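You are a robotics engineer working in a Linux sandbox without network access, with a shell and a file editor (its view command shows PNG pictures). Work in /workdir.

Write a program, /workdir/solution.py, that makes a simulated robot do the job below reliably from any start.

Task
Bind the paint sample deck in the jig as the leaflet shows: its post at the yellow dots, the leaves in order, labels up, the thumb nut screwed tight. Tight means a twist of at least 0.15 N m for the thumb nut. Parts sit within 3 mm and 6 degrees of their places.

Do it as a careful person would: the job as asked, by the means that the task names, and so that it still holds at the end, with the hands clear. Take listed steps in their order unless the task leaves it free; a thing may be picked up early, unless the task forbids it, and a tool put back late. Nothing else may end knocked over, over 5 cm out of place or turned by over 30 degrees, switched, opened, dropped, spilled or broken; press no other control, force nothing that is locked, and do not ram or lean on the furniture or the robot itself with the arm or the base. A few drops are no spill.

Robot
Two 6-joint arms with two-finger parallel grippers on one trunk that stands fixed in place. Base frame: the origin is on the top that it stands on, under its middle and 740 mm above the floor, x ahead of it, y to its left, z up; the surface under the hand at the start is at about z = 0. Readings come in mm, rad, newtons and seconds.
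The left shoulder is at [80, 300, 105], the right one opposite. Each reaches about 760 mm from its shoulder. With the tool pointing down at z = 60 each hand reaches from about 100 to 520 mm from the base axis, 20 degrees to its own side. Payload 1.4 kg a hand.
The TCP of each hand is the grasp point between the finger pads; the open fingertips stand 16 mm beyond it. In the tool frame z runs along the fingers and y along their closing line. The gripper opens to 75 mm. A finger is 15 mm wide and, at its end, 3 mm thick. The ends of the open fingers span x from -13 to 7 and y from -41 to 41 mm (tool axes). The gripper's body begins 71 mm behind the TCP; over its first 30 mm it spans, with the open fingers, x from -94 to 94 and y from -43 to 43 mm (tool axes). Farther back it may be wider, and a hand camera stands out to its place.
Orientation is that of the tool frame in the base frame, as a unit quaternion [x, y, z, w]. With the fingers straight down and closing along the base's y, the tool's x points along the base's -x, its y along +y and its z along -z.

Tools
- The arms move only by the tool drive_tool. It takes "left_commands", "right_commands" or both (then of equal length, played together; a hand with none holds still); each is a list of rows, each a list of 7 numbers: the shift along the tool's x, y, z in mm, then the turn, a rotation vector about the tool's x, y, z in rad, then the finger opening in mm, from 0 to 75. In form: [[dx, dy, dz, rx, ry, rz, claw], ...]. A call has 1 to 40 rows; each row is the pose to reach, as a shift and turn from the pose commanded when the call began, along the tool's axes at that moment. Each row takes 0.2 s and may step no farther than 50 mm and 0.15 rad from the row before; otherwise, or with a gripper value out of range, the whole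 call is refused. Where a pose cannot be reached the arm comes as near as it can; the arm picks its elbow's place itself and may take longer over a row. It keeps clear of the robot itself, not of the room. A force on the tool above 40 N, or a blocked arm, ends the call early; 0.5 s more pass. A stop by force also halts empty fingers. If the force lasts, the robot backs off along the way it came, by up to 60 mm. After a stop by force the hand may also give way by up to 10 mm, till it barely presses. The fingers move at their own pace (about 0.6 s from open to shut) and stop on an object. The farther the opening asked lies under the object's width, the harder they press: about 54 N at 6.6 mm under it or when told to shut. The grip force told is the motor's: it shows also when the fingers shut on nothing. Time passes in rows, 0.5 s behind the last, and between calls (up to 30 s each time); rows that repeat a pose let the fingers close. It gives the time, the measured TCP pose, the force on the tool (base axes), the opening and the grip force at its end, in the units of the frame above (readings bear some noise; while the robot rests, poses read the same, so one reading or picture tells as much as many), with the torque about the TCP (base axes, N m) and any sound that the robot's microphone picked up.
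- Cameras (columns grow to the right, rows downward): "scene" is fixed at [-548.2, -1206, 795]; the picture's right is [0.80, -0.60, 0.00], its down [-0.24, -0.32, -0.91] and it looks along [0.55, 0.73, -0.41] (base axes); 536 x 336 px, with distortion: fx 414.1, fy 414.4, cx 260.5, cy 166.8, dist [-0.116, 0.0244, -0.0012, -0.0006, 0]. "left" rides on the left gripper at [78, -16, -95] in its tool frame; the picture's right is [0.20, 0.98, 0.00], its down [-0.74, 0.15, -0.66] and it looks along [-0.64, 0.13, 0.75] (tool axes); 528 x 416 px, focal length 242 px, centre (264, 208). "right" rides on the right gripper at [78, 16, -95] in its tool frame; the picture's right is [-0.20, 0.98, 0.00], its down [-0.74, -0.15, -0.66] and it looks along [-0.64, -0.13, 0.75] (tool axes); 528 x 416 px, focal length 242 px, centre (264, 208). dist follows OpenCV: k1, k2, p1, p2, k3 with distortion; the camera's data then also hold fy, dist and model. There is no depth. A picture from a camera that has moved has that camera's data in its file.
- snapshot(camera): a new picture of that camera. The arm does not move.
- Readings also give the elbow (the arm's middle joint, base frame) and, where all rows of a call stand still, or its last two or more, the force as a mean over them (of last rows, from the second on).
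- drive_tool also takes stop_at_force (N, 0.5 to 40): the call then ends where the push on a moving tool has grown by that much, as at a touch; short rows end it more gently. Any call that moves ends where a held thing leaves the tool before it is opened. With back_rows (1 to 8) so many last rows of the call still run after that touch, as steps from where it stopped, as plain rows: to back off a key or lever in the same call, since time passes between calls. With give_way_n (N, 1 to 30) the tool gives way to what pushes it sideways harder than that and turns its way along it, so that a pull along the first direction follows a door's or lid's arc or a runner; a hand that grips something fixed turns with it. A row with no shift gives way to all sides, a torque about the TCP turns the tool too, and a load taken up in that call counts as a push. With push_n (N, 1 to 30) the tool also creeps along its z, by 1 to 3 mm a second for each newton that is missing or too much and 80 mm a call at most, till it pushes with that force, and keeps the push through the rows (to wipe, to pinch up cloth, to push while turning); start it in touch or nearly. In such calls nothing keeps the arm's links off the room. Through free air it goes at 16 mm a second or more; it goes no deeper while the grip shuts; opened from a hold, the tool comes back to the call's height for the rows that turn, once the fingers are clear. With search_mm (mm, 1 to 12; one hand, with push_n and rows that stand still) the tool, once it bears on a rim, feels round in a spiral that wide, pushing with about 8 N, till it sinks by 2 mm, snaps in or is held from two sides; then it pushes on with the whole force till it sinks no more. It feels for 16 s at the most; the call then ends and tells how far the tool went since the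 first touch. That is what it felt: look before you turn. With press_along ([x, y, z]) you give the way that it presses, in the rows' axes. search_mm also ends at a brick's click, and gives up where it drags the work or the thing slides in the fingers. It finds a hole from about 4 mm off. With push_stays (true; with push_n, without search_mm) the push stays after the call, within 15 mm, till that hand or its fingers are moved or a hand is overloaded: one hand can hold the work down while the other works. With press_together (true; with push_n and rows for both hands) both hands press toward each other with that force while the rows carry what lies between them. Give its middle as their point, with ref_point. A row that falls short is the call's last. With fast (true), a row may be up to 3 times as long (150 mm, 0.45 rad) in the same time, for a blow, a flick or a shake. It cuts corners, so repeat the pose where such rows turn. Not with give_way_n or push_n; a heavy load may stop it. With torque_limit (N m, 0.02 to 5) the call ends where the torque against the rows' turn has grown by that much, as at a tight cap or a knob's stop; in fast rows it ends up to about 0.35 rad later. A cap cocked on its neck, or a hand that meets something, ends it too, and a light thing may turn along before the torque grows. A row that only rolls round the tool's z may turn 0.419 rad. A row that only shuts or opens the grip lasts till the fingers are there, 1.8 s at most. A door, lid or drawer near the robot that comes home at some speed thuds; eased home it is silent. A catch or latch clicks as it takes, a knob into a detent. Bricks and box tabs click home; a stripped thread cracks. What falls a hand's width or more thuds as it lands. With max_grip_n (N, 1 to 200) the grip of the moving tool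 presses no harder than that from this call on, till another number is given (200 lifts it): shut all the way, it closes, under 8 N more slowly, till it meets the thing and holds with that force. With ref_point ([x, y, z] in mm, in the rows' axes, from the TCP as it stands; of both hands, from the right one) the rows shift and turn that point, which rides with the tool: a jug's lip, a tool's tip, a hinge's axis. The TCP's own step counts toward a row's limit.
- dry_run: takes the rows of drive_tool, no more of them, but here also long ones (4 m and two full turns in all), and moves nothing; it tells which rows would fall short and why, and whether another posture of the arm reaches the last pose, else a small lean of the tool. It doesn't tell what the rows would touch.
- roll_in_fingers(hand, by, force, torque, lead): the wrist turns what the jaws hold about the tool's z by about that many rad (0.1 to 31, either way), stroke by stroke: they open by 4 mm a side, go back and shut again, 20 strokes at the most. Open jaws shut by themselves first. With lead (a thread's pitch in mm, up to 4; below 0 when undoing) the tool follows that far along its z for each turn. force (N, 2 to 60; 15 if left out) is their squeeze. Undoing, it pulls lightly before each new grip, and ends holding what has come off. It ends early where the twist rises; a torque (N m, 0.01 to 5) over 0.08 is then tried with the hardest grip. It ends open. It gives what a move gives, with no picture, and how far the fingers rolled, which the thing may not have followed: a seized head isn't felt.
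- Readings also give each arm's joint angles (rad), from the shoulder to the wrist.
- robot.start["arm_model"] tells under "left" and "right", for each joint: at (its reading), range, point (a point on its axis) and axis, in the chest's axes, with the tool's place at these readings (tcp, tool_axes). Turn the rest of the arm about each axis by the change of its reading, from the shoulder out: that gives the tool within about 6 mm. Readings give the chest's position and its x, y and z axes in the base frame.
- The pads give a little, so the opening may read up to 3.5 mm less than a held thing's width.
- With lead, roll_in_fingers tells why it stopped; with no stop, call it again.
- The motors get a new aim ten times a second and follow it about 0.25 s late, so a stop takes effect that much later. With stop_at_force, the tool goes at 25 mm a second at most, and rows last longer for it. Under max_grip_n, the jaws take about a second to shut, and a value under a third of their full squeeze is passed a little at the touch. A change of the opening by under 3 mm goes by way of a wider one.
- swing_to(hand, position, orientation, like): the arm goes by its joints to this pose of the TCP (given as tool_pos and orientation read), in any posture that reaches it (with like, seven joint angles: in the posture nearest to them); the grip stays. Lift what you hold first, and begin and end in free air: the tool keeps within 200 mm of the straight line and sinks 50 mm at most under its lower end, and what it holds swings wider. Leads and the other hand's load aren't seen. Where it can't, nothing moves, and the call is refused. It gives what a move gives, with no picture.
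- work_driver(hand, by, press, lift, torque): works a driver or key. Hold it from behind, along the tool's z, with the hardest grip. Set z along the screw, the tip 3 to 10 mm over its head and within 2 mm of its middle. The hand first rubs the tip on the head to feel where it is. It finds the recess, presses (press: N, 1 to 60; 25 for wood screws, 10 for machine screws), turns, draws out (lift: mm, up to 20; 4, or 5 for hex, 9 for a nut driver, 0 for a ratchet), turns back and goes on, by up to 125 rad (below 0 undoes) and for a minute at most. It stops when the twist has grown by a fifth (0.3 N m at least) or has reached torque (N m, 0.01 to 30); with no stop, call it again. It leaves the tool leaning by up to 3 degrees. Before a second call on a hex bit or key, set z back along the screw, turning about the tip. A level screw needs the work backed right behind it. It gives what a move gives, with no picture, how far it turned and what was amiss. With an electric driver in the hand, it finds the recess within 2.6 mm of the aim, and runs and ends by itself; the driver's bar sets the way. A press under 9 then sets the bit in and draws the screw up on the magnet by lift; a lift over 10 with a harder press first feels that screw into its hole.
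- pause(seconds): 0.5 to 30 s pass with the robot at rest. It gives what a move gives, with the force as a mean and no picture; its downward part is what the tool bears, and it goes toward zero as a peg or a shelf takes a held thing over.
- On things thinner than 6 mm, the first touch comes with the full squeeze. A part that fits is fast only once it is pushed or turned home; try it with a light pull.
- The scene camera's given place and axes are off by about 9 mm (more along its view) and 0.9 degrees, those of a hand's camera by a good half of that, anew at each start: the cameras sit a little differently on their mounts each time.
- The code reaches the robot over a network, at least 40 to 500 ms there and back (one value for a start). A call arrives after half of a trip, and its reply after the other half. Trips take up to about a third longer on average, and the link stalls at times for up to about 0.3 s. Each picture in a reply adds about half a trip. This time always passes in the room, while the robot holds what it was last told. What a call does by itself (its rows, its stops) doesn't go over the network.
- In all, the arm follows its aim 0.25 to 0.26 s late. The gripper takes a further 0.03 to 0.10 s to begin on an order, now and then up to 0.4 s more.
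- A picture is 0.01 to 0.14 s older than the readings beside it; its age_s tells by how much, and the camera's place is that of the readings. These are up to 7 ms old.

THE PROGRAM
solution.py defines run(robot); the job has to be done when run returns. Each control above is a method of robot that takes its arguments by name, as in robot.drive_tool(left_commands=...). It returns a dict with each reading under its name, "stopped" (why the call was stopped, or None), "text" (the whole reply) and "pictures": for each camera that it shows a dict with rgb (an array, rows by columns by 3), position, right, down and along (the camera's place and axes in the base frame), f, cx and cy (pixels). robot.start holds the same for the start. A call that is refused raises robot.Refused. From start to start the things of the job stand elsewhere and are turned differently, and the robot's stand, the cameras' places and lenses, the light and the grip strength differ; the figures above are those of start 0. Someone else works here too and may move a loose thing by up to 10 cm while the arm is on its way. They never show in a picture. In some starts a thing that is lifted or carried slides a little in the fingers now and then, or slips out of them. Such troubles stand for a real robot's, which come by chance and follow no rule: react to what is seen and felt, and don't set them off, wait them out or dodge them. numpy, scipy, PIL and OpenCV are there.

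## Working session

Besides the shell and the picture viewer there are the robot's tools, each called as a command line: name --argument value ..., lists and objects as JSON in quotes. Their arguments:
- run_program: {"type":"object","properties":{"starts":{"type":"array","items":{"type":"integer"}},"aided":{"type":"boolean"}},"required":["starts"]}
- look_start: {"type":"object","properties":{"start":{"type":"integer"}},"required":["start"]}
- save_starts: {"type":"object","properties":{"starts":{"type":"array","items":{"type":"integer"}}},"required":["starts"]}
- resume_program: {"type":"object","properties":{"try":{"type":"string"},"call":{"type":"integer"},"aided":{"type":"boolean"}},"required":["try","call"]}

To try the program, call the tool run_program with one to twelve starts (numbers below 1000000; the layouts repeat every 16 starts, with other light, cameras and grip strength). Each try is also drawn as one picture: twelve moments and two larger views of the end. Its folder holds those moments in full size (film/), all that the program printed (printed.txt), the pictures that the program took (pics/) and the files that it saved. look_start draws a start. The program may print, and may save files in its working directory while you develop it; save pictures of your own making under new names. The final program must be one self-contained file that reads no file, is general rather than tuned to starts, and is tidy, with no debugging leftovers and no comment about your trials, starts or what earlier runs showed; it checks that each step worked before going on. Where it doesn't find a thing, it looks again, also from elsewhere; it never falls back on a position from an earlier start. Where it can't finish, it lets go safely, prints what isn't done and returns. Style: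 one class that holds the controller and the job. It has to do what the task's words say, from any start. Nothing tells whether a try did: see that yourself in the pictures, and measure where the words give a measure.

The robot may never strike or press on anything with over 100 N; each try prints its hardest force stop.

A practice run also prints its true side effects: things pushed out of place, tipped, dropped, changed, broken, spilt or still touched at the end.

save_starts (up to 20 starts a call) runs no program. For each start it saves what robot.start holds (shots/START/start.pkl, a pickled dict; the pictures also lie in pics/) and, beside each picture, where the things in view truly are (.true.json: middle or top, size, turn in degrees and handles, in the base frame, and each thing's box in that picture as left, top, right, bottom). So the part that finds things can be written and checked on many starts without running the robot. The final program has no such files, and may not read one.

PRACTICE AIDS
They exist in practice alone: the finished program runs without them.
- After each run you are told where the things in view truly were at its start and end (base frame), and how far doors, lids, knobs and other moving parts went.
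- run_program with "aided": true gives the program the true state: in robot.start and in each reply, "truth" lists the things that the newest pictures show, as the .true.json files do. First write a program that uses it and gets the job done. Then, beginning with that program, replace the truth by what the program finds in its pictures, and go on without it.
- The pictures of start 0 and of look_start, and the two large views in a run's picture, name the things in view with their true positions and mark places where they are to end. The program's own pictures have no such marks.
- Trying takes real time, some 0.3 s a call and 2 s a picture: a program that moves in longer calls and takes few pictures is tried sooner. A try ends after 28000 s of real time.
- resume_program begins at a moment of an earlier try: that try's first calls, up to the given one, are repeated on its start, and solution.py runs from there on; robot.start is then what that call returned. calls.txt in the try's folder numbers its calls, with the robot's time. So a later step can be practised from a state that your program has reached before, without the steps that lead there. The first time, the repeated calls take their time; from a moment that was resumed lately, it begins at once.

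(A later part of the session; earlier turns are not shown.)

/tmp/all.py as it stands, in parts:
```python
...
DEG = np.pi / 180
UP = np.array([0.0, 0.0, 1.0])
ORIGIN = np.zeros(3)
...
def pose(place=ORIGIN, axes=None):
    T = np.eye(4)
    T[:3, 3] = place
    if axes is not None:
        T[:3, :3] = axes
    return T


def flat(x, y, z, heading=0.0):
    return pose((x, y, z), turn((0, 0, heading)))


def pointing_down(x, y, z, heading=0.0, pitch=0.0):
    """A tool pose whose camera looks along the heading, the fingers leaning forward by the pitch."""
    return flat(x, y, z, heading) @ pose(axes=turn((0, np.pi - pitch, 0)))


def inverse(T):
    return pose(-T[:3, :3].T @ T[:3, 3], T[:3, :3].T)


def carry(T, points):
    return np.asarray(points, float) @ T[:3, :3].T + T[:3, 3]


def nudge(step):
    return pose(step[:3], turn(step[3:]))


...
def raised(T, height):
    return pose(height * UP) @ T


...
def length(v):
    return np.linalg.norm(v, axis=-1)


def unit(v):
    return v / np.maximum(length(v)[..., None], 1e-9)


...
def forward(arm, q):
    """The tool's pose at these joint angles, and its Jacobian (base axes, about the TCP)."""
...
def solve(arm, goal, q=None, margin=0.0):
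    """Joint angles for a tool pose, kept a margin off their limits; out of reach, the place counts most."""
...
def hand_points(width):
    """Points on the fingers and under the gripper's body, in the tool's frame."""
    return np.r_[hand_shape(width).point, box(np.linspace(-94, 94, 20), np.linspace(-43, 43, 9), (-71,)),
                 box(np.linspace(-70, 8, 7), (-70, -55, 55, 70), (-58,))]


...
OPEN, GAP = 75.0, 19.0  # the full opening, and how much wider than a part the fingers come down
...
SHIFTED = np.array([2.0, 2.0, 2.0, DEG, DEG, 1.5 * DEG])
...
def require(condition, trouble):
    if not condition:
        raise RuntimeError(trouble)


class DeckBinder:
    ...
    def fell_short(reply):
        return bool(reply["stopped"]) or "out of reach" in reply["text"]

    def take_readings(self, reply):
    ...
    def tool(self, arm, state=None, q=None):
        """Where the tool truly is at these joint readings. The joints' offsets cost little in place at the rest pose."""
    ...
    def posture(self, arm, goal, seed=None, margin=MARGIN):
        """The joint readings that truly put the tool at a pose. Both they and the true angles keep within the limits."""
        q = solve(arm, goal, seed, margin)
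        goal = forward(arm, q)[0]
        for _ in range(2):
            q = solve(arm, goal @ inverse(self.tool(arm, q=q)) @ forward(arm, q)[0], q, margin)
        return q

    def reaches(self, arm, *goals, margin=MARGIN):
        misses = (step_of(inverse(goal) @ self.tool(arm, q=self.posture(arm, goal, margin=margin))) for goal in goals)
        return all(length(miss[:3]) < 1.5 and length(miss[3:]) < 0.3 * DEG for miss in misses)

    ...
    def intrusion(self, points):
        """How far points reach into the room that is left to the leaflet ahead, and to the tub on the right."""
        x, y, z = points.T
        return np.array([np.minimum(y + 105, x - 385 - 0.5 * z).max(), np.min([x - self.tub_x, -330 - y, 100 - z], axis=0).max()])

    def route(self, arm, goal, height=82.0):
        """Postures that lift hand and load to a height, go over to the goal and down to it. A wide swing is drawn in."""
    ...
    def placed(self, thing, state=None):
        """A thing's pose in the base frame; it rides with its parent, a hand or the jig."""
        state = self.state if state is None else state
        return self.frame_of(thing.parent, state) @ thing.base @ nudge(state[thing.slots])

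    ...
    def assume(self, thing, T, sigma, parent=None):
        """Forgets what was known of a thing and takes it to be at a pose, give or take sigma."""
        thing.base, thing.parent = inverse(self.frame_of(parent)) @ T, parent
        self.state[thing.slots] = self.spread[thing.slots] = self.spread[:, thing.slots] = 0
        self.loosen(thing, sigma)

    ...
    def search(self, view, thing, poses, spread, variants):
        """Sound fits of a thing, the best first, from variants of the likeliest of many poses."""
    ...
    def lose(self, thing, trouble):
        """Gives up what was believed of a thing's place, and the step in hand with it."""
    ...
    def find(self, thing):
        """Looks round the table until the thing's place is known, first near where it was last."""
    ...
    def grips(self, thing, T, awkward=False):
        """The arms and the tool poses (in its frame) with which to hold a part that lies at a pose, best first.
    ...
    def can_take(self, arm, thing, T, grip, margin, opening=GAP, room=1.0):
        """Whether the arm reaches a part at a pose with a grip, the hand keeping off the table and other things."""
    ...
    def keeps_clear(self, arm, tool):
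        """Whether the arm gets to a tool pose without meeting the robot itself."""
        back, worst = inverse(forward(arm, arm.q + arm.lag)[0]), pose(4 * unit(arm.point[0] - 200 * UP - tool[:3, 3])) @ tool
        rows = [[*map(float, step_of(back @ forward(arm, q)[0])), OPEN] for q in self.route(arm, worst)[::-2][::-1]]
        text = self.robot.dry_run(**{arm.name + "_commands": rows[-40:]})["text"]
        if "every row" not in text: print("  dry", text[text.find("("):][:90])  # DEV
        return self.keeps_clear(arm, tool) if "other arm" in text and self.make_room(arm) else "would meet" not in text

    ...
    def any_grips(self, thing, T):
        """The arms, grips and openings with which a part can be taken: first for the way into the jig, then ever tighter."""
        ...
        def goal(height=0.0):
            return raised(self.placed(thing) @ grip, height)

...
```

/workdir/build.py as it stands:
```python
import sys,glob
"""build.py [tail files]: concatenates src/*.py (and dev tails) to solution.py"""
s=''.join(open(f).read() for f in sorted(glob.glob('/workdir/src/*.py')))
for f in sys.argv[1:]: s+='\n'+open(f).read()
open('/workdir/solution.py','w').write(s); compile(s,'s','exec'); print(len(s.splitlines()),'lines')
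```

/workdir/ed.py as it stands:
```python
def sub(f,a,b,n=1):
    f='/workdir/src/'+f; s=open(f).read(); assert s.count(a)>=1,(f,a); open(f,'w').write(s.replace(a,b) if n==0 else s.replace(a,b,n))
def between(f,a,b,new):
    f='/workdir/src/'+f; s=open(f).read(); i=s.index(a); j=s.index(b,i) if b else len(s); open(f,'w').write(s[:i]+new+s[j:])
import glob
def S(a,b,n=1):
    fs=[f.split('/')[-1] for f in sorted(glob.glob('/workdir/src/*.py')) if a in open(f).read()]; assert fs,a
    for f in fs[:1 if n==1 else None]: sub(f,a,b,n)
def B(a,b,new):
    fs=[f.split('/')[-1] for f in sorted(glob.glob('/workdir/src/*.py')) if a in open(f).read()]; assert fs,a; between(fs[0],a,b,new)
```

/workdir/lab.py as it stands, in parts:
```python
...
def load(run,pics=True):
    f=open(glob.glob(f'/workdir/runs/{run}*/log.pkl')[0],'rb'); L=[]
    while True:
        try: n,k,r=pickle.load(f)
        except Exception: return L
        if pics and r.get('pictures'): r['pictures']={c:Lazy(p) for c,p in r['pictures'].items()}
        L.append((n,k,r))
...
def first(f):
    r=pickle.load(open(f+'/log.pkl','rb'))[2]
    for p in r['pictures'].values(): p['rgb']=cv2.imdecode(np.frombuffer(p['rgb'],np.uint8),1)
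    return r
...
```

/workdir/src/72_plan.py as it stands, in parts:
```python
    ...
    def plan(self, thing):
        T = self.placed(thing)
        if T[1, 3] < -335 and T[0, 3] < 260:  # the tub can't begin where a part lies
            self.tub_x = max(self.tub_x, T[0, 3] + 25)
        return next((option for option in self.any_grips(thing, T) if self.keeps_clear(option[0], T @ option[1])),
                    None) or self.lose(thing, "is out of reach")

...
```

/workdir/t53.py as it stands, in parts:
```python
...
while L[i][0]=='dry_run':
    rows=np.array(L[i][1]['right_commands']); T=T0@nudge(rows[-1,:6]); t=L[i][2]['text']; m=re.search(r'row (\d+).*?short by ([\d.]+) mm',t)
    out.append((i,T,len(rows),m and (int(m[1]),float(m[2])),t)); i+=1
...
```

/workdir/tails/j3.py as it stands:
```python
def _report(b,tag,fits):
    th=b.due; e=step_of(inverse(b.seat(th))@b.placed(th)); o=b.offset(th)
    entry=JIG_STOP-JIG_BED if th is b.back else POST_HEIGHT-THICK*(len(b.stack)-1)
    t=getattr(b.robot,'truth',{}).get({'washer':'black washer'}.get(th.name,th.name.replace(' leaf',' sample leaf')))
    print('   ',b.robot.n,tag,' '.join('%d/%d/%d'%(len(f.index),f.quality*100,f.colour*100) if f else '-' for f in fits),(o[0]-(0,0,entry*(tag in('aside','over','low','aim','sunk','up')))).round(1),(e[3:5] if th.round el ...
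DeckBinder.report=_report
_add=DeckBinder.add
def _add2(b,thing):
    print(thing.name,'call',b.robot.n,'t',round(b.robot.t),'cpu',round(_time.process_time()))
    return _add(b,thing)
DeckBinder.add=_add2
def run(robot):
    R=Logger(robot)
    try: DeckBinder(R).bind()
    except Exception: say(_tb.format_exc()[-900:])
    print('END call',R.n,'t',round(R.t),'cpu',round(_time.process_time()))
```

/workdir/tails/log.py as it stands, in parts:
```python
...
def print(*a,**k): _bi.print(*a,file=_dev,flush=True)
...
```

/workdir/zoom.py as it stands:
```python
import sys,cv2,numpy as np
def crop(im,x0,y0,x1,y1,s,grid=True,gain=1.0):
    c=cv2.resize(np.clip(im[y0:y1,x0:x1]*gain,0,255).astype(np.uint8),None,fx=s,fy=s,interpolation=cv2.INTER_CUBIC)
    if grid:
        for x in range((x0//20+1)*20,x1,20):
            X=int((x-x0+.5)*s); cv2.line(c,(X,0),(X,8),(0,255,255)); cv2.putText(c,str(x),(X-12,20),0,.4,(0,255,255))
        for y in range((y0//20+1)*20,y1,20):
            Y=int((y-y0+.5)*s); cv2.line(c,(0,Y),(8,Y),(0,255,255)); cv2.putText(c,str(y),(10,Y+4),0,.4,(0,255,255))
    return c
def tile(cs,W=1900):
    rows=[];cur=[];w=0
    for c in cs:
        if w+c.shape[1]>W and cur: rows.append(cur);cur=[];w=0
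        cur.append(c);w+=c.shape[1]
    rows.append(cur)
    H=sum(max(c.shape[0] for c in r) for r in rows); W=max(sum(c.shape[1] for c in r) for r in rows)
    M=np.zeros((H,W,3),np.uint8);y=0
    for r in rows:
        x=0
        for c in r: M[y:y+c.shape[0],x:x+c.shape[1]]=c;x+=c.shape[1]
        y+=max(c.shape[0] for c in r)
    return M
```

```bash
cd /workdir && cat > t54.py <<'EOF'
from lab import *
out=pickle.load(open('/tmp/dry.pkl','rb'))
L=load('051_start401',False)
b=DeckBinder(SimpleNamespace(start=first('runs/051_start401'),Refused=Exception))
last=next(L[i][2] for i in range(327,0,-1) if 'right_tool_pos' in L[i][2]); b.take_readings(last); arm=b.arms[1]
d=lambda T,p: round(length(carry(T,p)[:2]-arm.point[0,:2]))
rows=[]
for k,(i,T,n,m,t) in enumerate(out):
    q=solve(arm,T); rows.append((round(q[2]/DEG),d(T,arm.mount[:3,3]),d(T,-90*UP),m and m[1],k,round(q[1]/DEG)))
print(np.unique([r[0] for r in rows],return_counts=True))
print(sorted(set(r[:4]+r[5:] for r in rows if r[0]<155),key=str))
mx=[]
for run in ['051_start401','051_start407','051_start415','052_start418','052_start421']:
    LL=load(run,False); qs=[]
    for n,k,r in LL:
        if 'right_tool_pos' in r and n=='drive_tool': qs.append(r['right_joint angles'][3])
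    print(run,round(max(qs)/DEG,1))
print(arm.rest/DEG, L[0][2]['right_joint angles'])
# routes to the pose that worked
T=out[-1][1]
for start in [(379,60,124,40),(387,50,110,56),(387,50,110,0),(387,50,110,90),(250,-300,130,0),(330,-190,170,10)]:
    arm.q=b.posture(arm,pointing_down(*start[:3],start[3]*DEG,10*DEG))
    way=b.route(arm,raised(T,49)); pts=hand_points(OPEN)
    print(start,[tuple(b.tool(arm,q=q)[:3,3].round().astype(int).tolist())+(int(b.intrusion(carry(b.tool(arm,q=q),pts))[1]),) for q in way[::2]])
print(b.intrusion(carry(raised(T,49),pts)), carry(T,pts).max(0),carry(T,pts).min(0))
EOF
timeout 100 python3 t54.py; python3 - <<'EOF'
import json
for n in ('327','331'):
    d=json.load(open(f'/workdir/runs/053_start5009/pics/{n}_right.json')); print(n,d.get('position'),d.get('along'))
EOF
```

```text
(array([134, 136, 137, 138, 139, 140, 141, 142, 143, 144, 145, 146, 147, 148, 149, 150, 151, 152, 153, 154, 155, 156, 157, 158, 159, 160, 161, 162, 163, 164, 165, 166]), array([ 2,  1,  1,  2,  2,  2,  1,  2,  2,  1,  6,  1,  5,  3,  5,  6,  6,  9, 14, 12, 24, 58, 54, 48, 35, 39, 31, 18, 16,  1,  2,  7]))
[(134, 84, 142, 22.0, 21), (136, 74, 137, 24.0, 15), (137, 74, 137, 25.0, 16), (138, 73, 131, 10.0, 19), (138, 73, 131, 13.0, 19), (139, 64, 131, 26.0, 10), (139, 64, 131, 26.0, 9), (140, 64, 126, 9.0, 13), (141, 55, 125, 25.0, 4), (142, 57, 121, 7.0, 7), (143, 105, 120, 23.0, 14), (143, 105, 121, 24.0, 15), (144, 50, 115, 4.0, 1), (145, 102, 116, 12.0, 8), (145, 102, 116, 13.0, 8), (145, 50, 115, 4.0, 1), (145, 56, 111, 18.0, 10), (145, 56, 111, 18.0, 9), (145, 96, 119, None, 0), (146, 45, 109, 27.0, -6), (147, 101, 112, 17.0, 1), (147, 101, 112, 17.0, 2), (147, 46, 109, 28.0, -5), (147, 52, 107, 7.0, 4), (147, 52, 107, 8.0, 3), (148, 43, 103, 21.0, -12), (148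, 43, 103, 22.0, -12), (148, 51, 102, 7.0, -3), (149, 100, 107, 20.0, -5), (149, 100, 108, 21.0, -5), (149, 51, 102, 7.0, -3), (149, 99, 103, 9.0, 10), (149, 99, 103, 9.0, 11), (150, 101, 103, 22.0, -12), (150, 43, 98, 21.0, -19), (150, 43, 98, 22.0, -18), (150, 50, 93, 24.0, 5), (150, 51, 98, 8.0, -10), (151, 101, 103, 23.0, -11), (151, 45, 92, 24.0, -25), (151, 50, 93, 24.0, 6), (151, 54, 93, 8.0, -17), (151, 99, 99, 8.0, 3), (151, 99, 99, 8.0, 4), (152, 100, 96, 6.0, -3), (152, 100, 96, 6.0, -4), (152, 103, 99, 23.0, -18), (152, 103, 99, 24.0, -18), (152, 27, 86, 18.0, -34), (152, 45, 92, 25.0, -25), (152, 52, 90, 23.0, -1), (152, 52, 90, 23.0, -2), (152, 54, 93, 8.0, -16), (153, 103, 93, 5.0, -11), (153, 106, 95, 25.0, -25), (153, 106, 95, 26.0, -25), (153, 27, 86, 19.0, -33), (153, 49, 87, 26.0, -32), (153, 49, 87, 27.0, -31), (153, 5, 85, 27.0, -34), (153, 53, 87, 27.0, -34), (153, 54, 87, 25.0, -34), (153, 55, 86, 23.0, -9), (153, 59, 89, 10.0, -23), (153, 59, 89, 8.0, -23), (153, 78, 88, 21.0, -36), (154, 103, 93, 5.0, -10), (154, 110, 92, 26.0, -31), (154, 110, 92, 27.0, -31), (154, 26, 78, 24.0, -41), (154, 5, 77, 14.0, -41), (154, 54, 79, 19.0, -41), (154, 54, 82, 5.0, -38), (154, 55, 86, 23.0, -8), (154, 61, 83, 22.0, -16), (154, 65, 85, 9.0, -29), (154, 65, 85, 9.0, -30), (154, 78, 88, 22.0, -36)]
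051_start401 144.1
051_start407 147.7
051_start415 142.8
052_start418 145.6
052_start421 146.2
[ 0.46 25.49 73.61 81.51 89.6   0.6 ] [0.009, 0.445, 0.0, 1.285, 1.422, 1.564, 0.01]
(379, 60, 124, 40) [(368, 29, 122, -266), (358, -13, 119, -241), (339, -54, 116, -200), (312, -93, 113, -151), (278, -128, 111, -104), (259, -143, 109, -84), (260, -209, 107, -44), (243, -263, 105, -12), (215, -303, 103, -10), (181, -326, 101, 3), (153, -333, 99, -13), (148, -334, 84, -6), (148, -334, 56, 11)]
(387, 50, 110, 56) [(377, 23, 109, -242), (367, -15, 108, -214), (350, -52, 107, -191), (327, -87, 106, -165), (298, -119, 105, -130), (269, -143, 104, -94), (266, -181, 104, -49), (256, -242, 103, -21), (231, -289, 102, 0), (198, -319, 100, -2), (164, -333, 99, -5), (148, -334, 99, -17), (148, -334, 70, 7)]
(387, 50, 110, 0) [(386, 30, 109, -283), (375, -11, 108, -234), (354, -52, 107, -185), (325, -92, 106, -140), (289, -127, 105, -100), (268, -143, 104, -83), (266, -209, 103, -42), (247, -264, 102, -12), (217, -304, 101, -6), (182, -327, 100, 4), (153, -334, 99, -13), (148, -334, 84, -6), (148, -334, 56, 11)]
(387, 50, 110, 90) [(384, 32, 109, -251), (376, -2, 109, -213), (362, -35, 108, -181), (344, -66, 107, -158), (321, -95, 106, -142), (296, -121, 105, -130), (272, -140, 105, -110), (270, -175, 104, -67), (262, -234, 103, -28), (240, -280, 102, 0), (211, -313, 101, -10), (178, -330, 100, 2), (152, -334, 99, -13), (148, -334, 84, -6), (148, -334, 56, 11)]
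(250, -300, 130, 0) [(241, -310, 127, -9), (220, -325, 122, -7), (200, -334, 117, -18), (182, -339, 112, -7), (165, -339, 107, -8), (153, -336, 101, -13), (148, -334, 99, -17), (148, -334, 70, 7)]
(330, -190, 170, 10) [(324, -216, 165, -69), (306, -263, 155, -37), (279, -300, 145, -27), (248, -325, 135, -16), (215, -340, 124, -13), (185, -344, 114, -2), (159, -339, 104, -10), (148, -334, 99, -17), (148, -334, 70, 7)]
[-219.57   11.46] [ 233.46 -273.81  112.98] [  81.93 -455.61   -9.68]
327 [297.3, 2.1, 148.1] [0.6785, 0.4807, -0.5554]
331 [295.0, -0.9, 190.6] [0.7043, 0.4963, -0.5076]
```

```bash
cd /workdir && cat > e57.py <<'EOF'
from ed import *
S("""        if above_goal[2, 3] > goal[2, 3]:
            way +=""","""        if height < OVER_TUB and max(self.intrusion(carry(self.tool(arm, q=q), points))[1] for q in way) > 8:
            return self.route(arm, goal, OVER_TUB)
        if above_goal[2, 3] > goal[2, 3]:
            way +=""")
S("STEPS = 30  # steps allowed for each part\n","""ASIDE = 10.0  # how far one finger may draw a round part away from the arm's base
OVER_TUB = 110.0  # a height that clears the tub
STEPS, BLOCKS, DRY_RUNS = 30, 4, 25  # allowed for each part, for the whole job and for each choice of a grip
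""")
S("""        require(not self.fell_short(reply) or np.abs(arm.q - postures[-1]).max() < 3 * DEG, f"the {arm.name} arm's way is blocked")
""","""        if self.fell_short(reply) and np.abs(arm.q - postures[-1]).max() >= 3 * DEG:
            self.blocks += "out of reach" not in reply["text"]
            self.due.tries += 1
            raise RuntimeError(f"the {arm.name} arm's way is blocked")
""")
S("self.tub_x, self.bed_aim = 222.0, -0.3","self.tub_x, self.bed_aim, self.blocks = 222.0, -0.3, 0")
S("""            if thing in self.stack:
                return True
        return False""","""            if thing in self.stack or self.blocks >= BLOCKS:
                break
        return thing in self.stack""")
S("""                    yield *grips.pop(i), opening
""","""                    yield *grips.pop(i), opening
                    outward = (T @ grip)[:2, 1] @ unit(T[:2, 3] - arm.point[0, :2])
                    farther = grip @ pose((0, ASIDE * np.sign(outward), 0))
                    if thing.round and abs(outward) > 0.7 and self.can_take(arm, thing, T, farther, margin * DEG, opening + 2 * ASIDE, room):
                        yield arm, farther, opening + 2 * ASIDE
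""")
S("""        return next((option for option in self.any_grips(thing, T) if self.keeps_clear(option[0], T @ option[1])),
                    None) or self.lose(thing, "is out of reach")
""","""        for arm, grip, opening in itertools.islice(self.any_grips(thing, T), DRY_RUNS):
            if self.keeps_clear(arm, T @ grip):
                return arm, grip, opening
        thing.tries += 1
        return self.lose(thing, "is out of reach")
""")
S("""        self.assume(thing, self.placed(thing), SHIFTED * (1, 1, 1, 3, 3, 2), arm)
""","""        drawn = (inverse(grip)[1, 3] * thing.round) * self.tool(arm)[:3, 1]
        self.assume(thing, pose(-drawn) @ self.placed(thing), SHIFTED * (1, 1, 1, 3, 3, 2), arm)
""")
EOF
python3 e57.py && cat > t55.py <<'EOF'
from lab import *
b=DeckBinder(SimpleNamespace(start=first('runs/051_start401'),Refused=Exception)); arm=b.arms[1]
b.assume(b.jig,flat(330,50,0),SHIFTED); b.stack=b.parts[:-1]; b.assume(b.post,flat(387,50,65),SHIFTED,b.jig); th=b.due=b.nut
arm.q=b.posture(arm,pointing_down(387,50,110,50*DEG,10*DEG)); pts=hand_points(OPEN)
d=lambda T,p: round(length(carry(T,p)[:2]-arm.point[0,:2]))
T=flat(151,-316,13); b.assume(th,T,SHIFTED); t0=time.time()
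for k,(a,g,op) in enumerate(b.any_grips(th,T)):
    X=T@g; q=b.posture(a,X)
    if k<26 or (q[2]<146*DEG and d(X,a.mount[:3,3])>80):
        OVER_TUB=0; way=b.route(a,raised(X,49)); e=max(b.intrusion(carry(b.tool(a,q=q_),pts))[1] for q_ in way)
        print(k,op,X[:3,3].round(),'x',X[:3,0].round(1),'tcp',d(X,ORIGIN),'cam',d(X,a.mount[:3,3]),(q/DEG).round(),'tub',round(e),round(inverse(g)[1,3]))
    if time.time()-t0>50: break
print(k,time.time()-t0)
EOF
timeout 80 python3 t55.py
```

```text
0 19.0 [ 151. -317.   18.] x [ 0.2 -1.  -0.3] tcp 93 cam 151 [ -11.  -40.  153.   71.   76. -112.] tub -10 0
1 19.0 [ 150. -319.   18.] x [-0.2 -0.9 -0.4] tcp 93 cam 138 [ -30.  -36.  153.   72.   67. -112.] tub -3 0
2 19.0 [ 151. -317.   18.] x [-0.2 -1.  -0.3] tcp 93 cam 128 [-11. -42. 154.  68.  75. -91.] tub -10 0
3 19.0 [ 151. -318.   18.] x [-0.2 -0.9 -0.3] tcp 93 cam 133 [ -21.  -40.  154.   70.   70. -102.] tub -6 0
4 19.0 [ 150. -317.   18.] x [-0.5 -0.8 -0.3] tcp 92 cam 100 [-11. -45. 155.  65.  76. -70.] tub -5 0
5 19.0 [ 152. -313.   18.] x [ 0.2  0.9 -0.4] tcp 93 cam 157 [ 10. -36. 153.  72. 113. 112.] tub -12 0
6 19.0 [ 151. -314.   18.] x [ 0.2  0.9 -0.3] tcp 93 cam 153 [  1. -40. 154.  70. 110. 102.] tub -10 0
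7 19.0 [ 151. -315.   18.] x [ 0.2  1.  -0.3] tcp 93 cam 148 [ -9. -42. 154.  68. 105.  91.] tub -7 0
8 19.0 [ 150. -318.   18.] x [-0.5 -0.8 -0.3] tcp 92 cam 105 [-21. -45. 155.  66.  70. -80.] tub -2 0
9 19.0 [ 149. -320.   17.] x [-0.4 -0.8 -0.5] tcp 91 cam 113 [ -41.  -40.  155.   71.   61. -103.] tub 2 0
10 19.0 [ 150. -312.   17.] x [-0.2  0.9 -0.5] tcp 91 cam 135 [ 21. -40. 155.  71. 119. 103.] tub -19 0
11 19.0 [ 150. -314.   18.] x [-0.5  0.8 -0.3] tcp 91 cam 99 [ -0. -50. 157.  63. 107.  58.] tub -13 0
12 19.0 [ 149. -313.   18.] x [-0.5  0.8 -0.4] tcp 90 cam 102 [ 10. -52. 157.  66. 113.  68.] tub -22 0
13 19.0 [ 148. -319.   17.] x [-0.7 -0.6 -0.5] tcp 90 cam 82 [-42. -52. 158.  69.  60. -80.] tub 4 0
14 19.0 [ 149. -312.   17.] x [-0.4  0.8 -0.5] tcp 90 cam 105 [ 22. -51. 158.  69. 120.  81.] tub -24 0
15 19.0 [ 147. -319.   17.] x [-0.6 -0.5 -0.6] tcp 89 cam 85 [-54. -48. 158.  72.  55. -95.] tub 5 0
16 19.0 [ 149. -312.   17.] x [-0.4  0.7 -0.6] tcp 89 cam 108 [ 34. -48. 158.  72. 125.  95.] tub -27 0
17 19.0 [ 150. -315.   18.] x [-0.7  0.6 -0.3] tcp 91 cam 65 [ -9. -48. 156.  59.  98.  30.] tub 1 0
18 19.0 [ 149. -315.   18.] x [-0.7  0.6 -0.3] tcp 91 cam 68 [ -3. -55. 158.  61. 102.  35.] tub -3 0
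19 19.0 [ 149. -314.   18.] x [-0.7  0.6 -0.4] tcp 90 cam 71 [  5. -60. 159.  63. 107.  42.] tub -9 0
20 19.0 [ 148. -313.   17.] x [-0.7  0.6 -0.5] tcp 89 cam 73 [ 16. -64. 160.  66. 115.  52.] tub -17 0
21 19.0 [ 147. -313.   17.] x [-0.6  0.5 -0.6] tcp 88 cam 76 [ 31. -64. 161.  71. 123.  67.] tub -28 0
22 19.0 [ 149. -317.   18.] x [-0.9 -0.3 -0.3] tcp 91 cam 42 [-16. -55. 158.  60.  78. -35.] tub -4 0
23 19.0 [ 148. -317.   18.] x [-0.9 -0.3 -0.4] tcp 90 cam 46 [-25. -60. 159.  63.  73. -42.] tub -4 0
24 19.0 [ 150. -316.   18.] x [-0.9  0.3 -0.3] tcp 91 cam 33 [-10. -49. 156.  58.  93.  10.] tub 3 0
25 19.0 [ 147. -317.   17.] x [-0.8 -0.3 -0.5] tcp 89 cam 50 [-36. -64. 160.  66.  65. -52.] tub -2 0
74 19.0 [ 155. -308.   14.] x [-0.4 -0.6  0.7] tcp 96 cam 88 [ 35.  19. 138.  66. 107. -18.] tub -11 0
75 39.0 [ 164. -313.   14.] x [-0.4 -0.6  0.7] tcp 105 cam 97 [ 33.  19. 137.  66. 109. -20.] tub -4 10
76 19.0 [ 155. -308.   16.] x [-0.4 -0.6  0.7] tcp 96 cam 88 [ 35.  18. 137.  67. 107. -18.] tub -11 0
77 39.0 [ 164. -313.   16.] x [-0.4 -0.6  0.7] tcp 105 cam 97 [ 33.  19. 136.  67. 109. -20.] tub -4 10
79 19.0 [ 155. -309.   14.] x [-0.4 -0.7  0.6] tcp 96 cam 82 [ 34.  13. 140.  65. 106. -20.] tub -10 0
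80 39.0 [ 164. -314.   14.] x [-0.4 -0.7  0.6] tcp 105 cam 91 [ 32.  13. 139.  64. 108. -22.] tub -4 10
86 19.0 [ 155. -309.   17.] x [-0.4 -0.7  0.6] tcp 96 cam 82 [ 34.  12. 139.  65. 106. -20.] tub -10 0
87 39.0 [ 164. -314.   17.] x [-0.4 -0.7  0.6] tcp 105 cam 91 [ 32.  13. 138.  65. 108. -22.] tub -4 10
93 39.0 [ 163. -314.   15.] x [-0.4 -0.7  0.6] tcp 105 cam 87 [ 30.   8. 141.  63. 107. -25.] tub -2 10
114 39.0 [ 163. -314.   18.] x [-0.4 -0.7  0.6] tcp 105 cam 87 [ 30.   7. 140.  64. 107. -25.] tub -2 10
127 19.0 [ 149. -325.   14.] x [0.1 0.7 0.7] tcp 93 cam 110 [-70.  14. 144.  63.  69.  23.] tub 3 0
140 39.0 [ 162. -309.   14.] x [-0.1 -0.7  0.7] tcp 103 cam 89 [ 47.  15. 143.  63. 113. -25.] tub -14 10
141 19.0 [ 150. -324.   14.] x [0.1 0.8 0.6] tcp 93 cam 108 [-68.   8. 146.  62.  70.  25.] tub 5 0
158 39.0 [ 162. -310.   14.] x [-0.1 -0.8  0.6] tcp 103 cam 88 [ 46.   8. 145.  62. 112. -28.] tub -14 10
180 19.0 [ 149. -325.   16.] x [0.1 0.7 0.7] tcp 93 cam 110 [-70.  13. 144.  64.  69.  23.] tub 3 0
194 39.0 [ 162. -309.   16.] x [-0.1 -0.7  0.7] tcp 103 cam 89 [ 47.  14. 143.  63. 113. -25.] tub -14 10
195 19.0 [ 150. -324.   17.] x [0.1 0.8 0.6] tcp 93 cam 108 [-68.   7. 146.  63.  70.  25.] tub 5 0
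207 39.0 [ 162. -310.   17.] x [-0.1 -0.8  0.6] tcp 103 cam 88 [ 46.   8. 145.  62. 112. -28.] tub -14 10
484 11.0 [ 157. -311.   14.] x [-0.6 -0.5  0.6] tcp 98 cam 88 [ 21.  17. 135.  67. 102. -15.] tub 1 0
485 11.0 [ 158. -310.   14.] x [-0.5 -0.5  0.7] tcp 98 cam 97 [ 22.  22. 132.  69. 103. -13.] tub 1 0
486 11.0 [ 157. -311.   17.] x [-0.6 -0.5  0.6] tcp 98 cam 88 [ 21.  16. 134.  68. 102. -15.] tub 1 0
487 11.0 [ 158. -310.   16.] x [-0.5 -0.5  0.7] tcp 98 cam 97 [ 22.  22. 132.  70. 103. -13.] tub 1 0
500 31.0 [ 163. -316.   16.] x [-0.5 -0.8  0.4] tcp 104 cam 82 [ 27.  -4. 144.  61. 104. -31.] tub -2 10
522 31.0 [ 163. -316.   19.] x [-0.5 -0.8  0.4] tcp 104 cam 82 [ 27.  -4. 144.  62. 104. -31.] tub -2 10
593 9.0 [ 153. -325.   14.] x [-0.1  0.7  0.7] tcp 96 cam 115 [-55.  19. 138.  66.  73.  18.] tub 15 0
594 9.0 [ 152. -324.   14.] x [-0.1  0.8  0.6] tcp 96 cam 110 [-54.  13. 140.  65.  74.  20.] tub 15 0
597 9.0 [ 152. -324.   15.] x [-0.1  0.8  0.6] tcp 95 cam 106 [-53.   7. 142.  63.  75.  23.] tub 15 0
598 9.0 [ 153. -325.   16.] x [-0.1  0.7  0.7] tcp 96 cam 115 [-55.  18. 137.  67.  73.  18.] tub 15 0
599 9.0 [ 152. -323.   16.] x [-0.2  0.9  0.5] tcp 95 cam 104 [-51.   1. 144.  62.  76.  25.] tub 15 0
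600 9.0 [ 152. -324.   17.] x [-0.1  0.8  0.6] tcp 96 cam 110 [-54.  12. 139.  65.  74.  20.] tub 15 0
601 9.0 [ 152. -322.   16.] x [-0.2  0.9  0.4] tcp 95 cam 103 [-50.  -5. 145.  61.  78.  28.] tub 12 0
604 9.0 [ 152. -324.   18.] x [-0.1  0.8  0.6] tcp 95 cam 106 [-53.   6. 141.  64.  75.  23.] tub 15 0
606 9.0 [ 152. -323.   18.] x [-0.2  0.9  0.5] tcp 95 cam 104 [-51.   0. 143.  63.  76.  25.] tub 15 0
613 9.0 [ 152. -322.   19.] x [-0.2  0.9  0.4] tcp 95 cam 103 [-50.  -6. 145.  62.  78.  28.] tub 9 0
631 9.0 [ 159. -313.   14.] x [-0.7 -0.3  0.6] tcp 100 cam 94 [  9.  19. 131.  69.  97.  -9.] tub 21 0
632 9.0 [ 158. -313.   15.] x [-0.8 -0.3  0.6] tcp 99 cam 84 [  8.  14. 134.  67.  97. -10.] tub 21 0
633 9.0 [ 159. -316.   15.] x [-0.8  0.   0.6] tcp 100 cam 89 [ -4.  15. 132.  68.  92.  -3.] tub 29 0
634 9.0 [ 159. -313.   14.] x [-0.7 -0.2  0.7] tcp 100 cam 105 [  9.  25. 129.  71.  98.  -8.] tub 24 0
635 9.0 [ 159. -316.   14.] x [-0.8  0.   0.6] tcp 101 cam 100 [ -4.  21. 129.  70.  92.  -3.] tub 29 0
636 9.0 [ 159. -313.   17.] x [-0.7 -0.3  0.6] tcp 100 cam 94 [  9.  19. 131.  70.  97.  -9.] tub 21 0
637 9.0 [ 160. -316.   14.] x [-0.7  0.   0.7] tcp 101 cam 111 [ -4.  26. 127.  72.  93.  -3.] tub 29 0
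638 9.0 [ 158. -313.   18.] x [-0.8 -0.3  0.6] tcp 99 cam 84 [  8.  13. 133.  68.  97. -10.] tub 18 0
639 9.0 [ 159. -316.   18.] x [-0.8  0.   0.6] tcp 100 cam 89 [ -4.  15. 132.  69.  92.  -3.] tub 29 0
640 9.0 [ 159. -313.   16.] x [-0.7 -0.2  0.7] tcp 100 cam 105 [  9.  24. 128.  72.  98.  -8.] tub 24 0
642 9.0 [ 159. -316.   17.] x [-0.8  0.   0.6] tcp 101 cam 100 [ -4.  20. 129.  71.  92.  -3.] tub 29 0
643 9.0 [ 154. -322.   16.] x [-0.4  0.8  0.5] tcp 97 cam 98 [-39.   5. 139.  64.  80.  18.] tub 21 0
644 9.0 [ 160. -316.   16.] x [-0.7  0.   0.7] tcp 101 cam 111 [ -4.  25. 127.  73.  93.  -3.] tub 29 0
646 9.0 [ 154. -321.   16.] x [-0.5  0.8  0.4] tcp 97 cam 93 [-38.  -0. 141.  62.  81.  20.] tub 12 0
647 29.0 [ 163. -316.   16.] x [-0.5  0.8  0.4] tcp 104 cam 102 [-35.   0. 141.  62.  80.  23.] tub 15 -10
649 9.0 [ 154. -322.   18.] x [-0.4  0.8  0.5] tcp 97 cam 98 [-39.   5. 139.  65.  80.  18.] tub 18 0
650 9.0 [ 154. -321.   17.] x [-0.5  0.8  0.3] tcp 96 cam 89 [-36.  -6. 144.  61.  82.  22.] tub 5 0
651 29.0 [ 162. -316.   17.] x [-0.5  0.8  0.3] tcp 104 cam 99 [-34.  -6. 143.  61.  81.  25.] tub 11 -10
653 9.0 [ 154. -321.   19.] x [-0.5  0.8  0.4] tcp 97 cam 93 [-38.  -1. 141.  63.  81.  20.] tub 9 0
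654 29.0 [ 163. -316.   19.] x [-0.5  0.8  0.4] tcp 104 cam 102 [-35.  -0. 140.  63.  80.  23.] tub 14 -10
655 9.0 [ 153. -320.   17.] x [-0.5  0.8  0.3] tcp 95 cam 87 [-35. -12. 146.  60.  84.  25.] tub 3 0
656 29.0 [ 162. -315.   17.] x [-0.5  0.8  0.3] tcp 103 cam 97 [-32. -11. 145.  60.  83.  28.] tub 8 -10
657 9.0 [ 154. -321.   19.] x [-0.5  0.8  0.3] tcp 96 cam 89 [-36.  -7. 143.  62.  82.  22.] tub 5 0
658 29.0 [ 162. -316.   19.] x [-0.5  0.8  0.3] tcp 104 cam 99 [-34.  -6. 142.  62.  81.  25.] tub 10 -10
663 9.0 [ 153. -320.   20.] x [-0.5  0.8  0.3] tcp 95 cam 87 [-35. -13. 145.  61.  84.  25.] tub 1 0
664 29.0 [ 162. -315.   20.] x [-0.5  0.8  0.3] tcp 103 cam 97 [-32. -12. 144.  61.  83.  28.] tub 7 -10
691 25.890108108520508
```

```bash
cd /workdir && cat > e58.py <<'EOF'
from ed import *
S("""                    farther = grip @ pose((0, ASIDE * np.sign(outward), 0))
                    if thing.round and abs(outward) > 0.7 and self.can_take(arm, thing, T, farther, margin * DEG, opening + 2 * ASIDE, room):
                        yield arm, farther, opening + 2 * ASIDE
""","""                    farther, wider = grip @ pose((0, ASIDE * np.sign(outward), 0)), opening + 2 * ASIDE
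                    if thing.round and abs(outward) > 0.7 and self.can_take(arm, thing, T, farther, margin * DEG, wider, -2.5):
                        yield arm, farther, wider
""")
S("""        For a part that lies awkwardly there""","""        For a part that lies awkwardly there""")
S('''can be taken: first for the way into the jig, then ever tighter."""''','''can be taken: first for the way into the jig, then ever tighter.

        A round part by the arm's base may also be taken from farther out, so that one finger draws it in.
        """''')
EOF
python3 e58.py && sed -i 's/if k<26 or .*/if k<14:/; s/if time.time()-t0>50: break/if k>13: break/' t55.py && timeout 60 python3 t55.py; sed -i 's/^CAP=.*/CAP=650/' tails/log.py; python3 build.py tails/log.py tails/j3.py
```

```text
0 19.0 [ 151. -317.   18.] x [ 0.2 -1.  -0.3] tcp 93 cam 151 [ -11.  -40.  153.   71.   76. -112.] tub -10 0
1 19.0 [ 150. -319.   18.] x [-0.2 -0.9 -0.4] tcp 93 cam 138 [ -30.  -36.  153.   72.   67. -112.] tub -3 0
2 19.0 [ 151. -317.   18.] x [-0.2 -1.  -0.3] tcp 93 cam 128 [-11. -42. 154.  68.  75. -91.] tub -10 0
3 19.0 [ 151. -318.   18.] x [-0.2 -0.9 -0.3] tcp 93 cam 133 [ -21.  -40.  154.   70.   70. -102.] tub -6 0
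4 19.0 [ 150. -317.   18.] x [-0.5 -0.8 -0.3] tcp 92 cam 100 [-11. -45. 155.  65.  76. -70.] tub -5 0
5 19.0 [ 152. -313.   18.] x [ 0.2  0.9 -0.4] tcp 93 cam 157 [ 10. -36. 153.  72. 113. 112.] tub -12 0
6 19.0 [ 151. -314.   18.] x [ 0.2  0.9 -0.3] tcp 93 cam 153 [  1. -40. 154.  70. 110. 102.] tub -10 0
7 19.0 [ 151. -315.   18.] x [ 0.2  1.  -0.3] tcp 93 cam 148 [ -9. -42. 154.  68. 105.  91.] tub -7 0
8 19.0 [ 150. -318.   18.] x [-0.5 -0.8 -0.3] tcp 92 cam 105 [-21. -45. 155.  66.  70. -80.] tub -2 0
9 19.0 [ 149. -320.   17.] x [-0.4 -0.8 -0.5] tcp 91 cam 113 [ -41.  -40.  155.   71.   61. -103.] tub 2 0
10 19.0 [ 150. -312.   17.] x [-0.2  0.9 -0.5] tcp 91 cam 135 [ 21. -40. 155.  71. 119. 103.] tub -19 0
11 19.0 [ 150. -314.   18.] x [-0.5  0.8 -0.3] tcp 91 cam 99 [ -0. -50. 157.  63. 107.  58.] tub -13 0
12 19.0 [ 149. -313.   18.] x [-0.5  0.8 -0.4] tcp 90 cam 102 [ 10. -52. 157.  66. 113.  68.] tub -22 0
13 19.0 [ 148. -319.   17.] x [-0.7 -0.6 -0.5] tcp 90 cam 82 [-42. -52. 158.  69.  60. -80.] tub 4 0
14 2.5298798084259033
1645 lines
```

```bash
cd /workdir && cat > t56.py <<'EOF'
from lab import *
b=DeckBinder(SimpleNamespace(start=first('runs/051_start401'),Refused=Exception)); arm=b.arms[1]
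b.assume(b.jig,flat(330,50,0),SHIFTED); b.stack=b.parts[:-1]; b.assume(b.post,flat(387,50,65),SHIFTED,b.jig); th=b.due=b.nut
T=flat(151,-316,13); b.assume(th,T,SHIFTED)
for k,(a,g,op) in enumerate(itertools.islice(b.any_grips(th,T),10)):
    o=(T@g)[:2,1]@unit(T[:2,3]-a.point[0,:2]); X=T@g@pose((0,10*np.sign(o),0)); w=carry(X,hand_points(65))
    print(k,op,round(o,2),X[:3,3].round(),w[:,2].min().round(1),b.intrusion(w),b.reaches(a,X,raised(X,25),margin=5*DEG),b.can_take(a,th,T,inverse(T)@X,5*DEG,39,-2.5),(b.posture(a,X)/DEG).round())
EOF
timeout 60 python3 t56.py; grep -n "def any_grips" -A22 src/72_plan.py
```

```text
0 19.0 -0.94 [ 161. -316.   18.] 0.8 [-195.81    0.38] True True [  -9.  -37.  152.   69.   76. -110.]
1 19.0 -1.0 [ 160. -321.   18.] 0.3 [-198.91    5.81] True True [ -28.  -33.  152.   69.   66. -110.]
2 19.0 -1.0 [ 161. -319.   18.] 0.8 [-192.4     5.79] True True [-11. -39. 153.  66.  75. -91.]
3 19.0 -1.0 [ 160. -320.   18.] 0.5 [-195.69    4.99] True True [ -20.  -37.  153.   68.   70. -100.]
4 19.0 -0.94 [ 159. -322.   18.] 0.8 [-199.07    5.1 ] True True [-13. -41. 154.  63.  76. -72.]
5 19.0 1.0 [ 161. -315.   18.] 0.3 [-182.38    5.67] True True [  8. -33. 152.  70. 114. 110.]
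6 19.0 1.0 [ 161. -316.   18.] 0.5 [-188.08    6.56] True True [ -0. -37. 153.  68. 110. 101.]
7 19.0 1.0 [ 161. -316.   18.] 0.8 [-193.77    5.42] True True [ -9. -39. 153.  66. 105.  91.]
8 19.0 -0.94 [ 159. -323.   18.] 0.5 [-205.67    7.91] True True [-22. -42. 154.  64.  70. -81.]
9 19.0 -0.94 [ 158. -325.   17.] 0.1 [-216.49    3.94] True True [ -40.  -37.  154.   69.   60. -102.]
124:    def any_grips(self, thing, T):
125-        """The arms, grips and openings with which a part can be taken: first for the way into the jig, then ever tighter.
126-
127-        A round part by the arm's base may also be taken from farther out, so that one finger draws it in.
128-        """
129-        if thing.tries % 4 < 3:
130-            yield from self.direct_grips(thing, T, 5 * DEG)
131-            yield from self.direct_grips(thing, T, 3 * DEG)
132-        grips = dict(enumerate(self.grips(thing, T, True)))
133-        for margin, opening, room in ((5, GAP, 1.0), (3, 11.0, 1.0), (2, 11.0, -1.0), (2, 9.0, -2.5), (1, 9.0, -5.0)):
134-            for i, (arm, grip) in list(grips.items()):
135-                if self.can_take(arm, thing, T, grip, margin * DEG, opening, room):
136-                    yield *grips.pop(i), opening
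137-                    outward = (T @ grip)[:2, 1] @ unit(T[:2, 3] - arm.point[0, :2])
138-                    farther, wider = grip @ pose((0, ASIDE * np.sign(outward), 0)), opening + 2 * ASIDE
139-                    if thing.round and abs(outward) > 0.7 and self.can_take(arm, thing, T, farther, margin * DEG, wider, -2.5):
140-                        yield arm, farther, wider
141-
142-    def plan(self, thing):
143-        T = self.placed(thing)
144-        if T[1, 3] < -335 and T[0, 3] < 260:  # the tub can't begin where a part lies
145-            self.tub_x = max(self.tub_x, T[0, 3] + 25)
146-        for arm, grip, opening in itertools.islice(self.any_grips(thing, T), DRY_RUNS):
```

```bash
cd /workdir && cat > e59.py <<'EOF'
from ed import *
B("                    outward = (T @ grip)","\n    def plan","")
S('''then ever tighter.

        A round part by the arm's base may also be taken from farther out, so that one finger draws it in.
        """''','''then ever tighter."""''')
S("""    def plan(self, thing):
""",'''    def plan(self, thing):
        """Chooses arm, grip and opening. A round part by the arm's base is taken from farther out: one finger draws it in."""
''')
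S("""                return arm, grip, opening
""","""                return arm, grip, opening
            outward = (T @ grip)[:2, 1] @ unit(T[:2, 3] - arm.point[0, :2])
            grip, opening = grip @ pose((0, ASIDE * np.sign(outward), 0)), opening + 2 * ASIDE
            if thing.round and abs(outward) > 0.7 and self.can_take(arm, thing, T, grip, 2 * DEG, opening, -2.5):
                if self.keeps_clear(arm, T @ grip):
                    return arm, grip, opening
""")
EOF
python3 e59.py && sed -n 124,155p src/72_plan.py && python3 build.py tails/log.py tails/j3.py
```

```text
    def any_grips(self, thing, T):
        """The arms, grips and openings with which a part can be taken: first for the way into the jig, then ever tighter."""
        if thing.tries % 4 < 3:
            yield from self.direct_grips(thing, T, 5 * DEG)
            yield from self.direct_grips(thing, T, 3 * DEG)
        grips = dict(enumerate(self.grips(thing, T, True)))
        for margin, opening, room in ((5, GAP, 1.0), (3, 11.0, 1.0), (2, 11.0, -1.0), (2, 9.0, -2.5), (1, 9.0, -5.0)):
            for i, (arm, grip) in list(grips.items()):
                if self.can_take(arm, thing, T, grip, margin * DEG, opening, room):
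                    yield *grips.pop(i), opening

    def plan(self, thing):
        """Chooses arm, grip and opening. A round part by the arm's base is taken from farther out: one finger draws it in."""
        T = self.placed(thing)
        if T[1, 3] < -335 and T[0, 3] < 260:  # the tub can't begin where a part lies
            self.tub_x = max(self.tub_x, T[0, 3] + 25)
        for arm, grip, opening in itertools.islice(self.any_grips(thing, T), DRY_RUNS):
            if self.keeps_clear(arm, T @ grip):
                return arm, grip, opening
            outward = (T @ grip)[:2, 1] @ unit(T[:2, 3] - arm.point[0, :2])
            grip, opening = grip @ pose((0, ASIDE * np.sign(outward), 0)), opening + 2 * ASIDE
            if thing.round and abs(outward) > 0.7 and self.can_take(arm, thing, T, grip, 2 * DEG, opening, -2.5):
                if self.keeps_clear(arm, T @ grip):
                    return arm, grip, opening
        thing.tries += 1
        return self.lose(thing, "is out of reach")

    def stage(self, arm, thing):
        """The tool's pose at a free place on the table, if possible one from which the held part can go into the jig."""
        grip, ahead, hand, free = self.in_hand(arm), heading_of(self.placed(self.jig)), hand_points(arm.span + GAP), []
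        if thing.round:  # it rights itself when it's put down aslant; a nut that was upside down first comes to lie on its side
            pitch = np.arctan2(-grip[2, 0], -grip[2, 2])
1644 lines
```

run_program --starts '[5009]'

```text
start 5009: the program ran to its end; ended at 525 s after 651 calls; force stops 0; side effects: none; picture: runs/054_start5009/film.png
truly, at the start (base frame, mm): binding jig middle [330.0, 50.0, 31.0], turned -90.0 degrees; back cover middle [453.0, -213.0, 38.0], turned 180.0 degrees; purple sample leaf middle [309.0, 300.0, 20.0], turned -96.0 degrees; blue sample leaf middle [385.0, -213.0, 20.0], turned 180.0 degrees; teal sample leaf middle [323.0, 435.0, 20.0], turned -96.0 degrees; green sample leaf middle [294.0, 165.0, 20.0], turned -96.0 degrees; yellow sample leaf middle [521.0, -213.0, 20.0], turned 180.0 degrees; orange sample leaf middle [316.0, 368.0, 20.0], turned -96.0 degrees; red sample leaf middle [301.0, 233.0, 20.0], turned -96.0 degrees; front cover middle [317.0, -213.0, 20.0], turned 180.0 degrees; thumb nut middle [151.0, -316.0, 7.0], turned -171.0 degrees; leaf board middle [309.0, 300.0, 9.0], turned -96.0 degrees; cover board middle [385.0, -213.0, 12.0], turned 180.0 degrees; blue printed t-shirt middle [415.0, -437.0, 37.0], its own corners (two of the hem, then the upper outer ends) [[335.0, -445.0, 6.0], [408.0, -429.0, 5.0], [461.0, -537.0, 5.0], [359.0, -367.0, 5.0]], the middle of its top edge [507.0, -461.0, 6.0], 20% lying open; shirt tub middle [420.0, -450.0, 45.0], turned -90.0 degrees; sample deck leaflet middle [549.0, 157.0, 133.0], turned -93.0 degrees
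truly, at the end (base frame, mm): binding jig middle [330.0, 50.0, 31.0], turned -90.0 degrees; back cover middle [330.0, 49.0, 46.0], turned -90.0 degrees; purple sample leaf middle [330.0, 50.0, 31.0], turned -90.0 degrees; blue sample leaf middle [330.0, 49.0, 34.0], turned -91.0 degrees; teal sample leaf middle [330.0, 49.0, 37.0], turned -91.0 degrees; green sample leaf middle [330.0, 49.0, 40.0], turned -91.0 degrees; yellow sample leaf middle [330.0, 49.0, 43.0], turned -91.0 degrees; orange sample leaf middle [330.0, 49.0, 46.0], turned -91.0 degrees; red sample leaf middle [330.0, 49.0, 49.0], turned -91.0 degrees; front cover middle [330.0, 49.0, 52.0], turned -91.0 degrees; thumb nut middle [151.0, -316.0, 7.0], turned -171.0 degrees; leaf board middle [309.0, 300.0, 9.0], turned -96.0 degrees; cover board middle [385.0, -213.0, 12.0], turned -180.0 degrees; blue printed t-shirt middle [415.0, -437.0, 37.0], its own corners (two of the hem, then the upper outer ends) [[335.0, -445.0, 6.0], [408.0, -429.0, 5.0], [461.0, -537.0, 5.0], [359.0, -367.0, 5.0]], the middle of its top edge [507.0, -461.0, 6.0], 20% lying open; shirt tub middle [420.0, -450.0, 45.0], turned -90.0 degrees; sample deck leaflet middle [549.0, 157.0, 133.0], turned -93.0 degrees
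   self.survey(place, thing.rounds > 0)
    ~~~~~~~~~~~^^^^^^^^^^^^^^^^^^^^^^^^^
  File "solution.py", line 1012, in survey
    self.travel(arm, goal, 105, width=None if arm.held else OPEN)
    ~~~~~~~~~~~^^^^^^^^^^^^^^^^^^^^^^^^^^^^^^^^^^^^^^^^^^^^^^^^^^
  File "solution.py", line 705, in travel
    reply = self.follow(arm, postures, **options)
  File "solution.py", line 606, in follow
    reply = self.send(arm, commands, **options)
  File "solution.py", line 627, in send
    reply = self.drive(arm, rows, **options)
  File "solution.py", line 634, in drive
    reply = self.take_readings(self.robot.drive_tool(**{arm.name + "_commands": rows}, **options))
                               ~~~~~~~~~~~~~~~~~~~~~^^^^^^^^^^^^^^^^^^^^^^^^^^^^^^^^^^^^^^^^^^^^^
  File "solution.py", line 1615, in call
    if s.n>CAP: raise KeyError('ABORT')
                ^^^^^^^^^^^^^^^^^^^^^^^
KeyError: 'ABORT'
```

```bash
cd /workdir; awk '/^thumb nut call/{p=1} p{print}' runs/054_start5009/dev.txt | grep -v "  dry" | head -8; cat > t57.py <<'EOF'
from lab import *
import re
L=load('054_start5009',False)
i0=next(i for i in range(290,len(L)) if L[i][0]=='dry_run')
b=DeckBinder(SimpleNamespace(start=first('runs/054_start5009'),Refused=Exception))
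last=next(L[i][2] for i in range(i0,0,-1) if 'right_tool_pos' in L[i][2]); b.take_readings(last); arm=b.arms[1]; T0=forward(arm,arm.q)[0]
d=lambda T,p: round(length(carry(T,p)[:2]-arm.point[0,:2]))
for i in range(i0,i0+22):
    if L[i][0]!='dry_run': break
    rows=np.array(L[i][1]['right_commands']); T=T0@nudge(rows[-1,:6]); t=L[i][2]['text']; m=re.search(r'short: row ([\d, ]+).*?row (\d+).*?short by ([\d.]+) mm and ([\d.]+)',t); r=int(m[2]); T1=T0@nudge(rows[r-1,:6])
    print(T[:3,3].round(),T[:3,0].round(1),len(rows),m.groups(),T1[:3,3].round(),(solve(arm,T1)/DEG).round(),(solve(arm,T)/DEG).round(), t[t.find('rad; ')+5:][:28])
print(L[i0+1][2]['text'])
EOF
timeout 40 python3 t57.py
```

```text
thumb nut call 380 t 463 cpu 48
Trouble: the thumb nut is out of reach.
   at 424
Trouble: the thumb nut is out of reach.
   at 469
Trouble: the thumb nut is out of reach.
   at 514
Trouble: the thumb nut is out of reach.Traceback (most recent call last):
  File "/workdir/t57.py", line 10, in <module>
    rows=np.array(L[i][1]['right_commands']); T=T0@nudge(rows[-1,:6]); t=L[i][2]['text']; m=re.search(r'short: row ([\d, ]+).*?row (\d+).*?short by ([\d.]+) mm and ([\d.]+)',t); r=int(m[2]); T1=T0@nudge(rows[r-1,:6])
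                                                                                                                                                                                        ~^^^
TypeError: 'NoneType' object is not subscriptable
```

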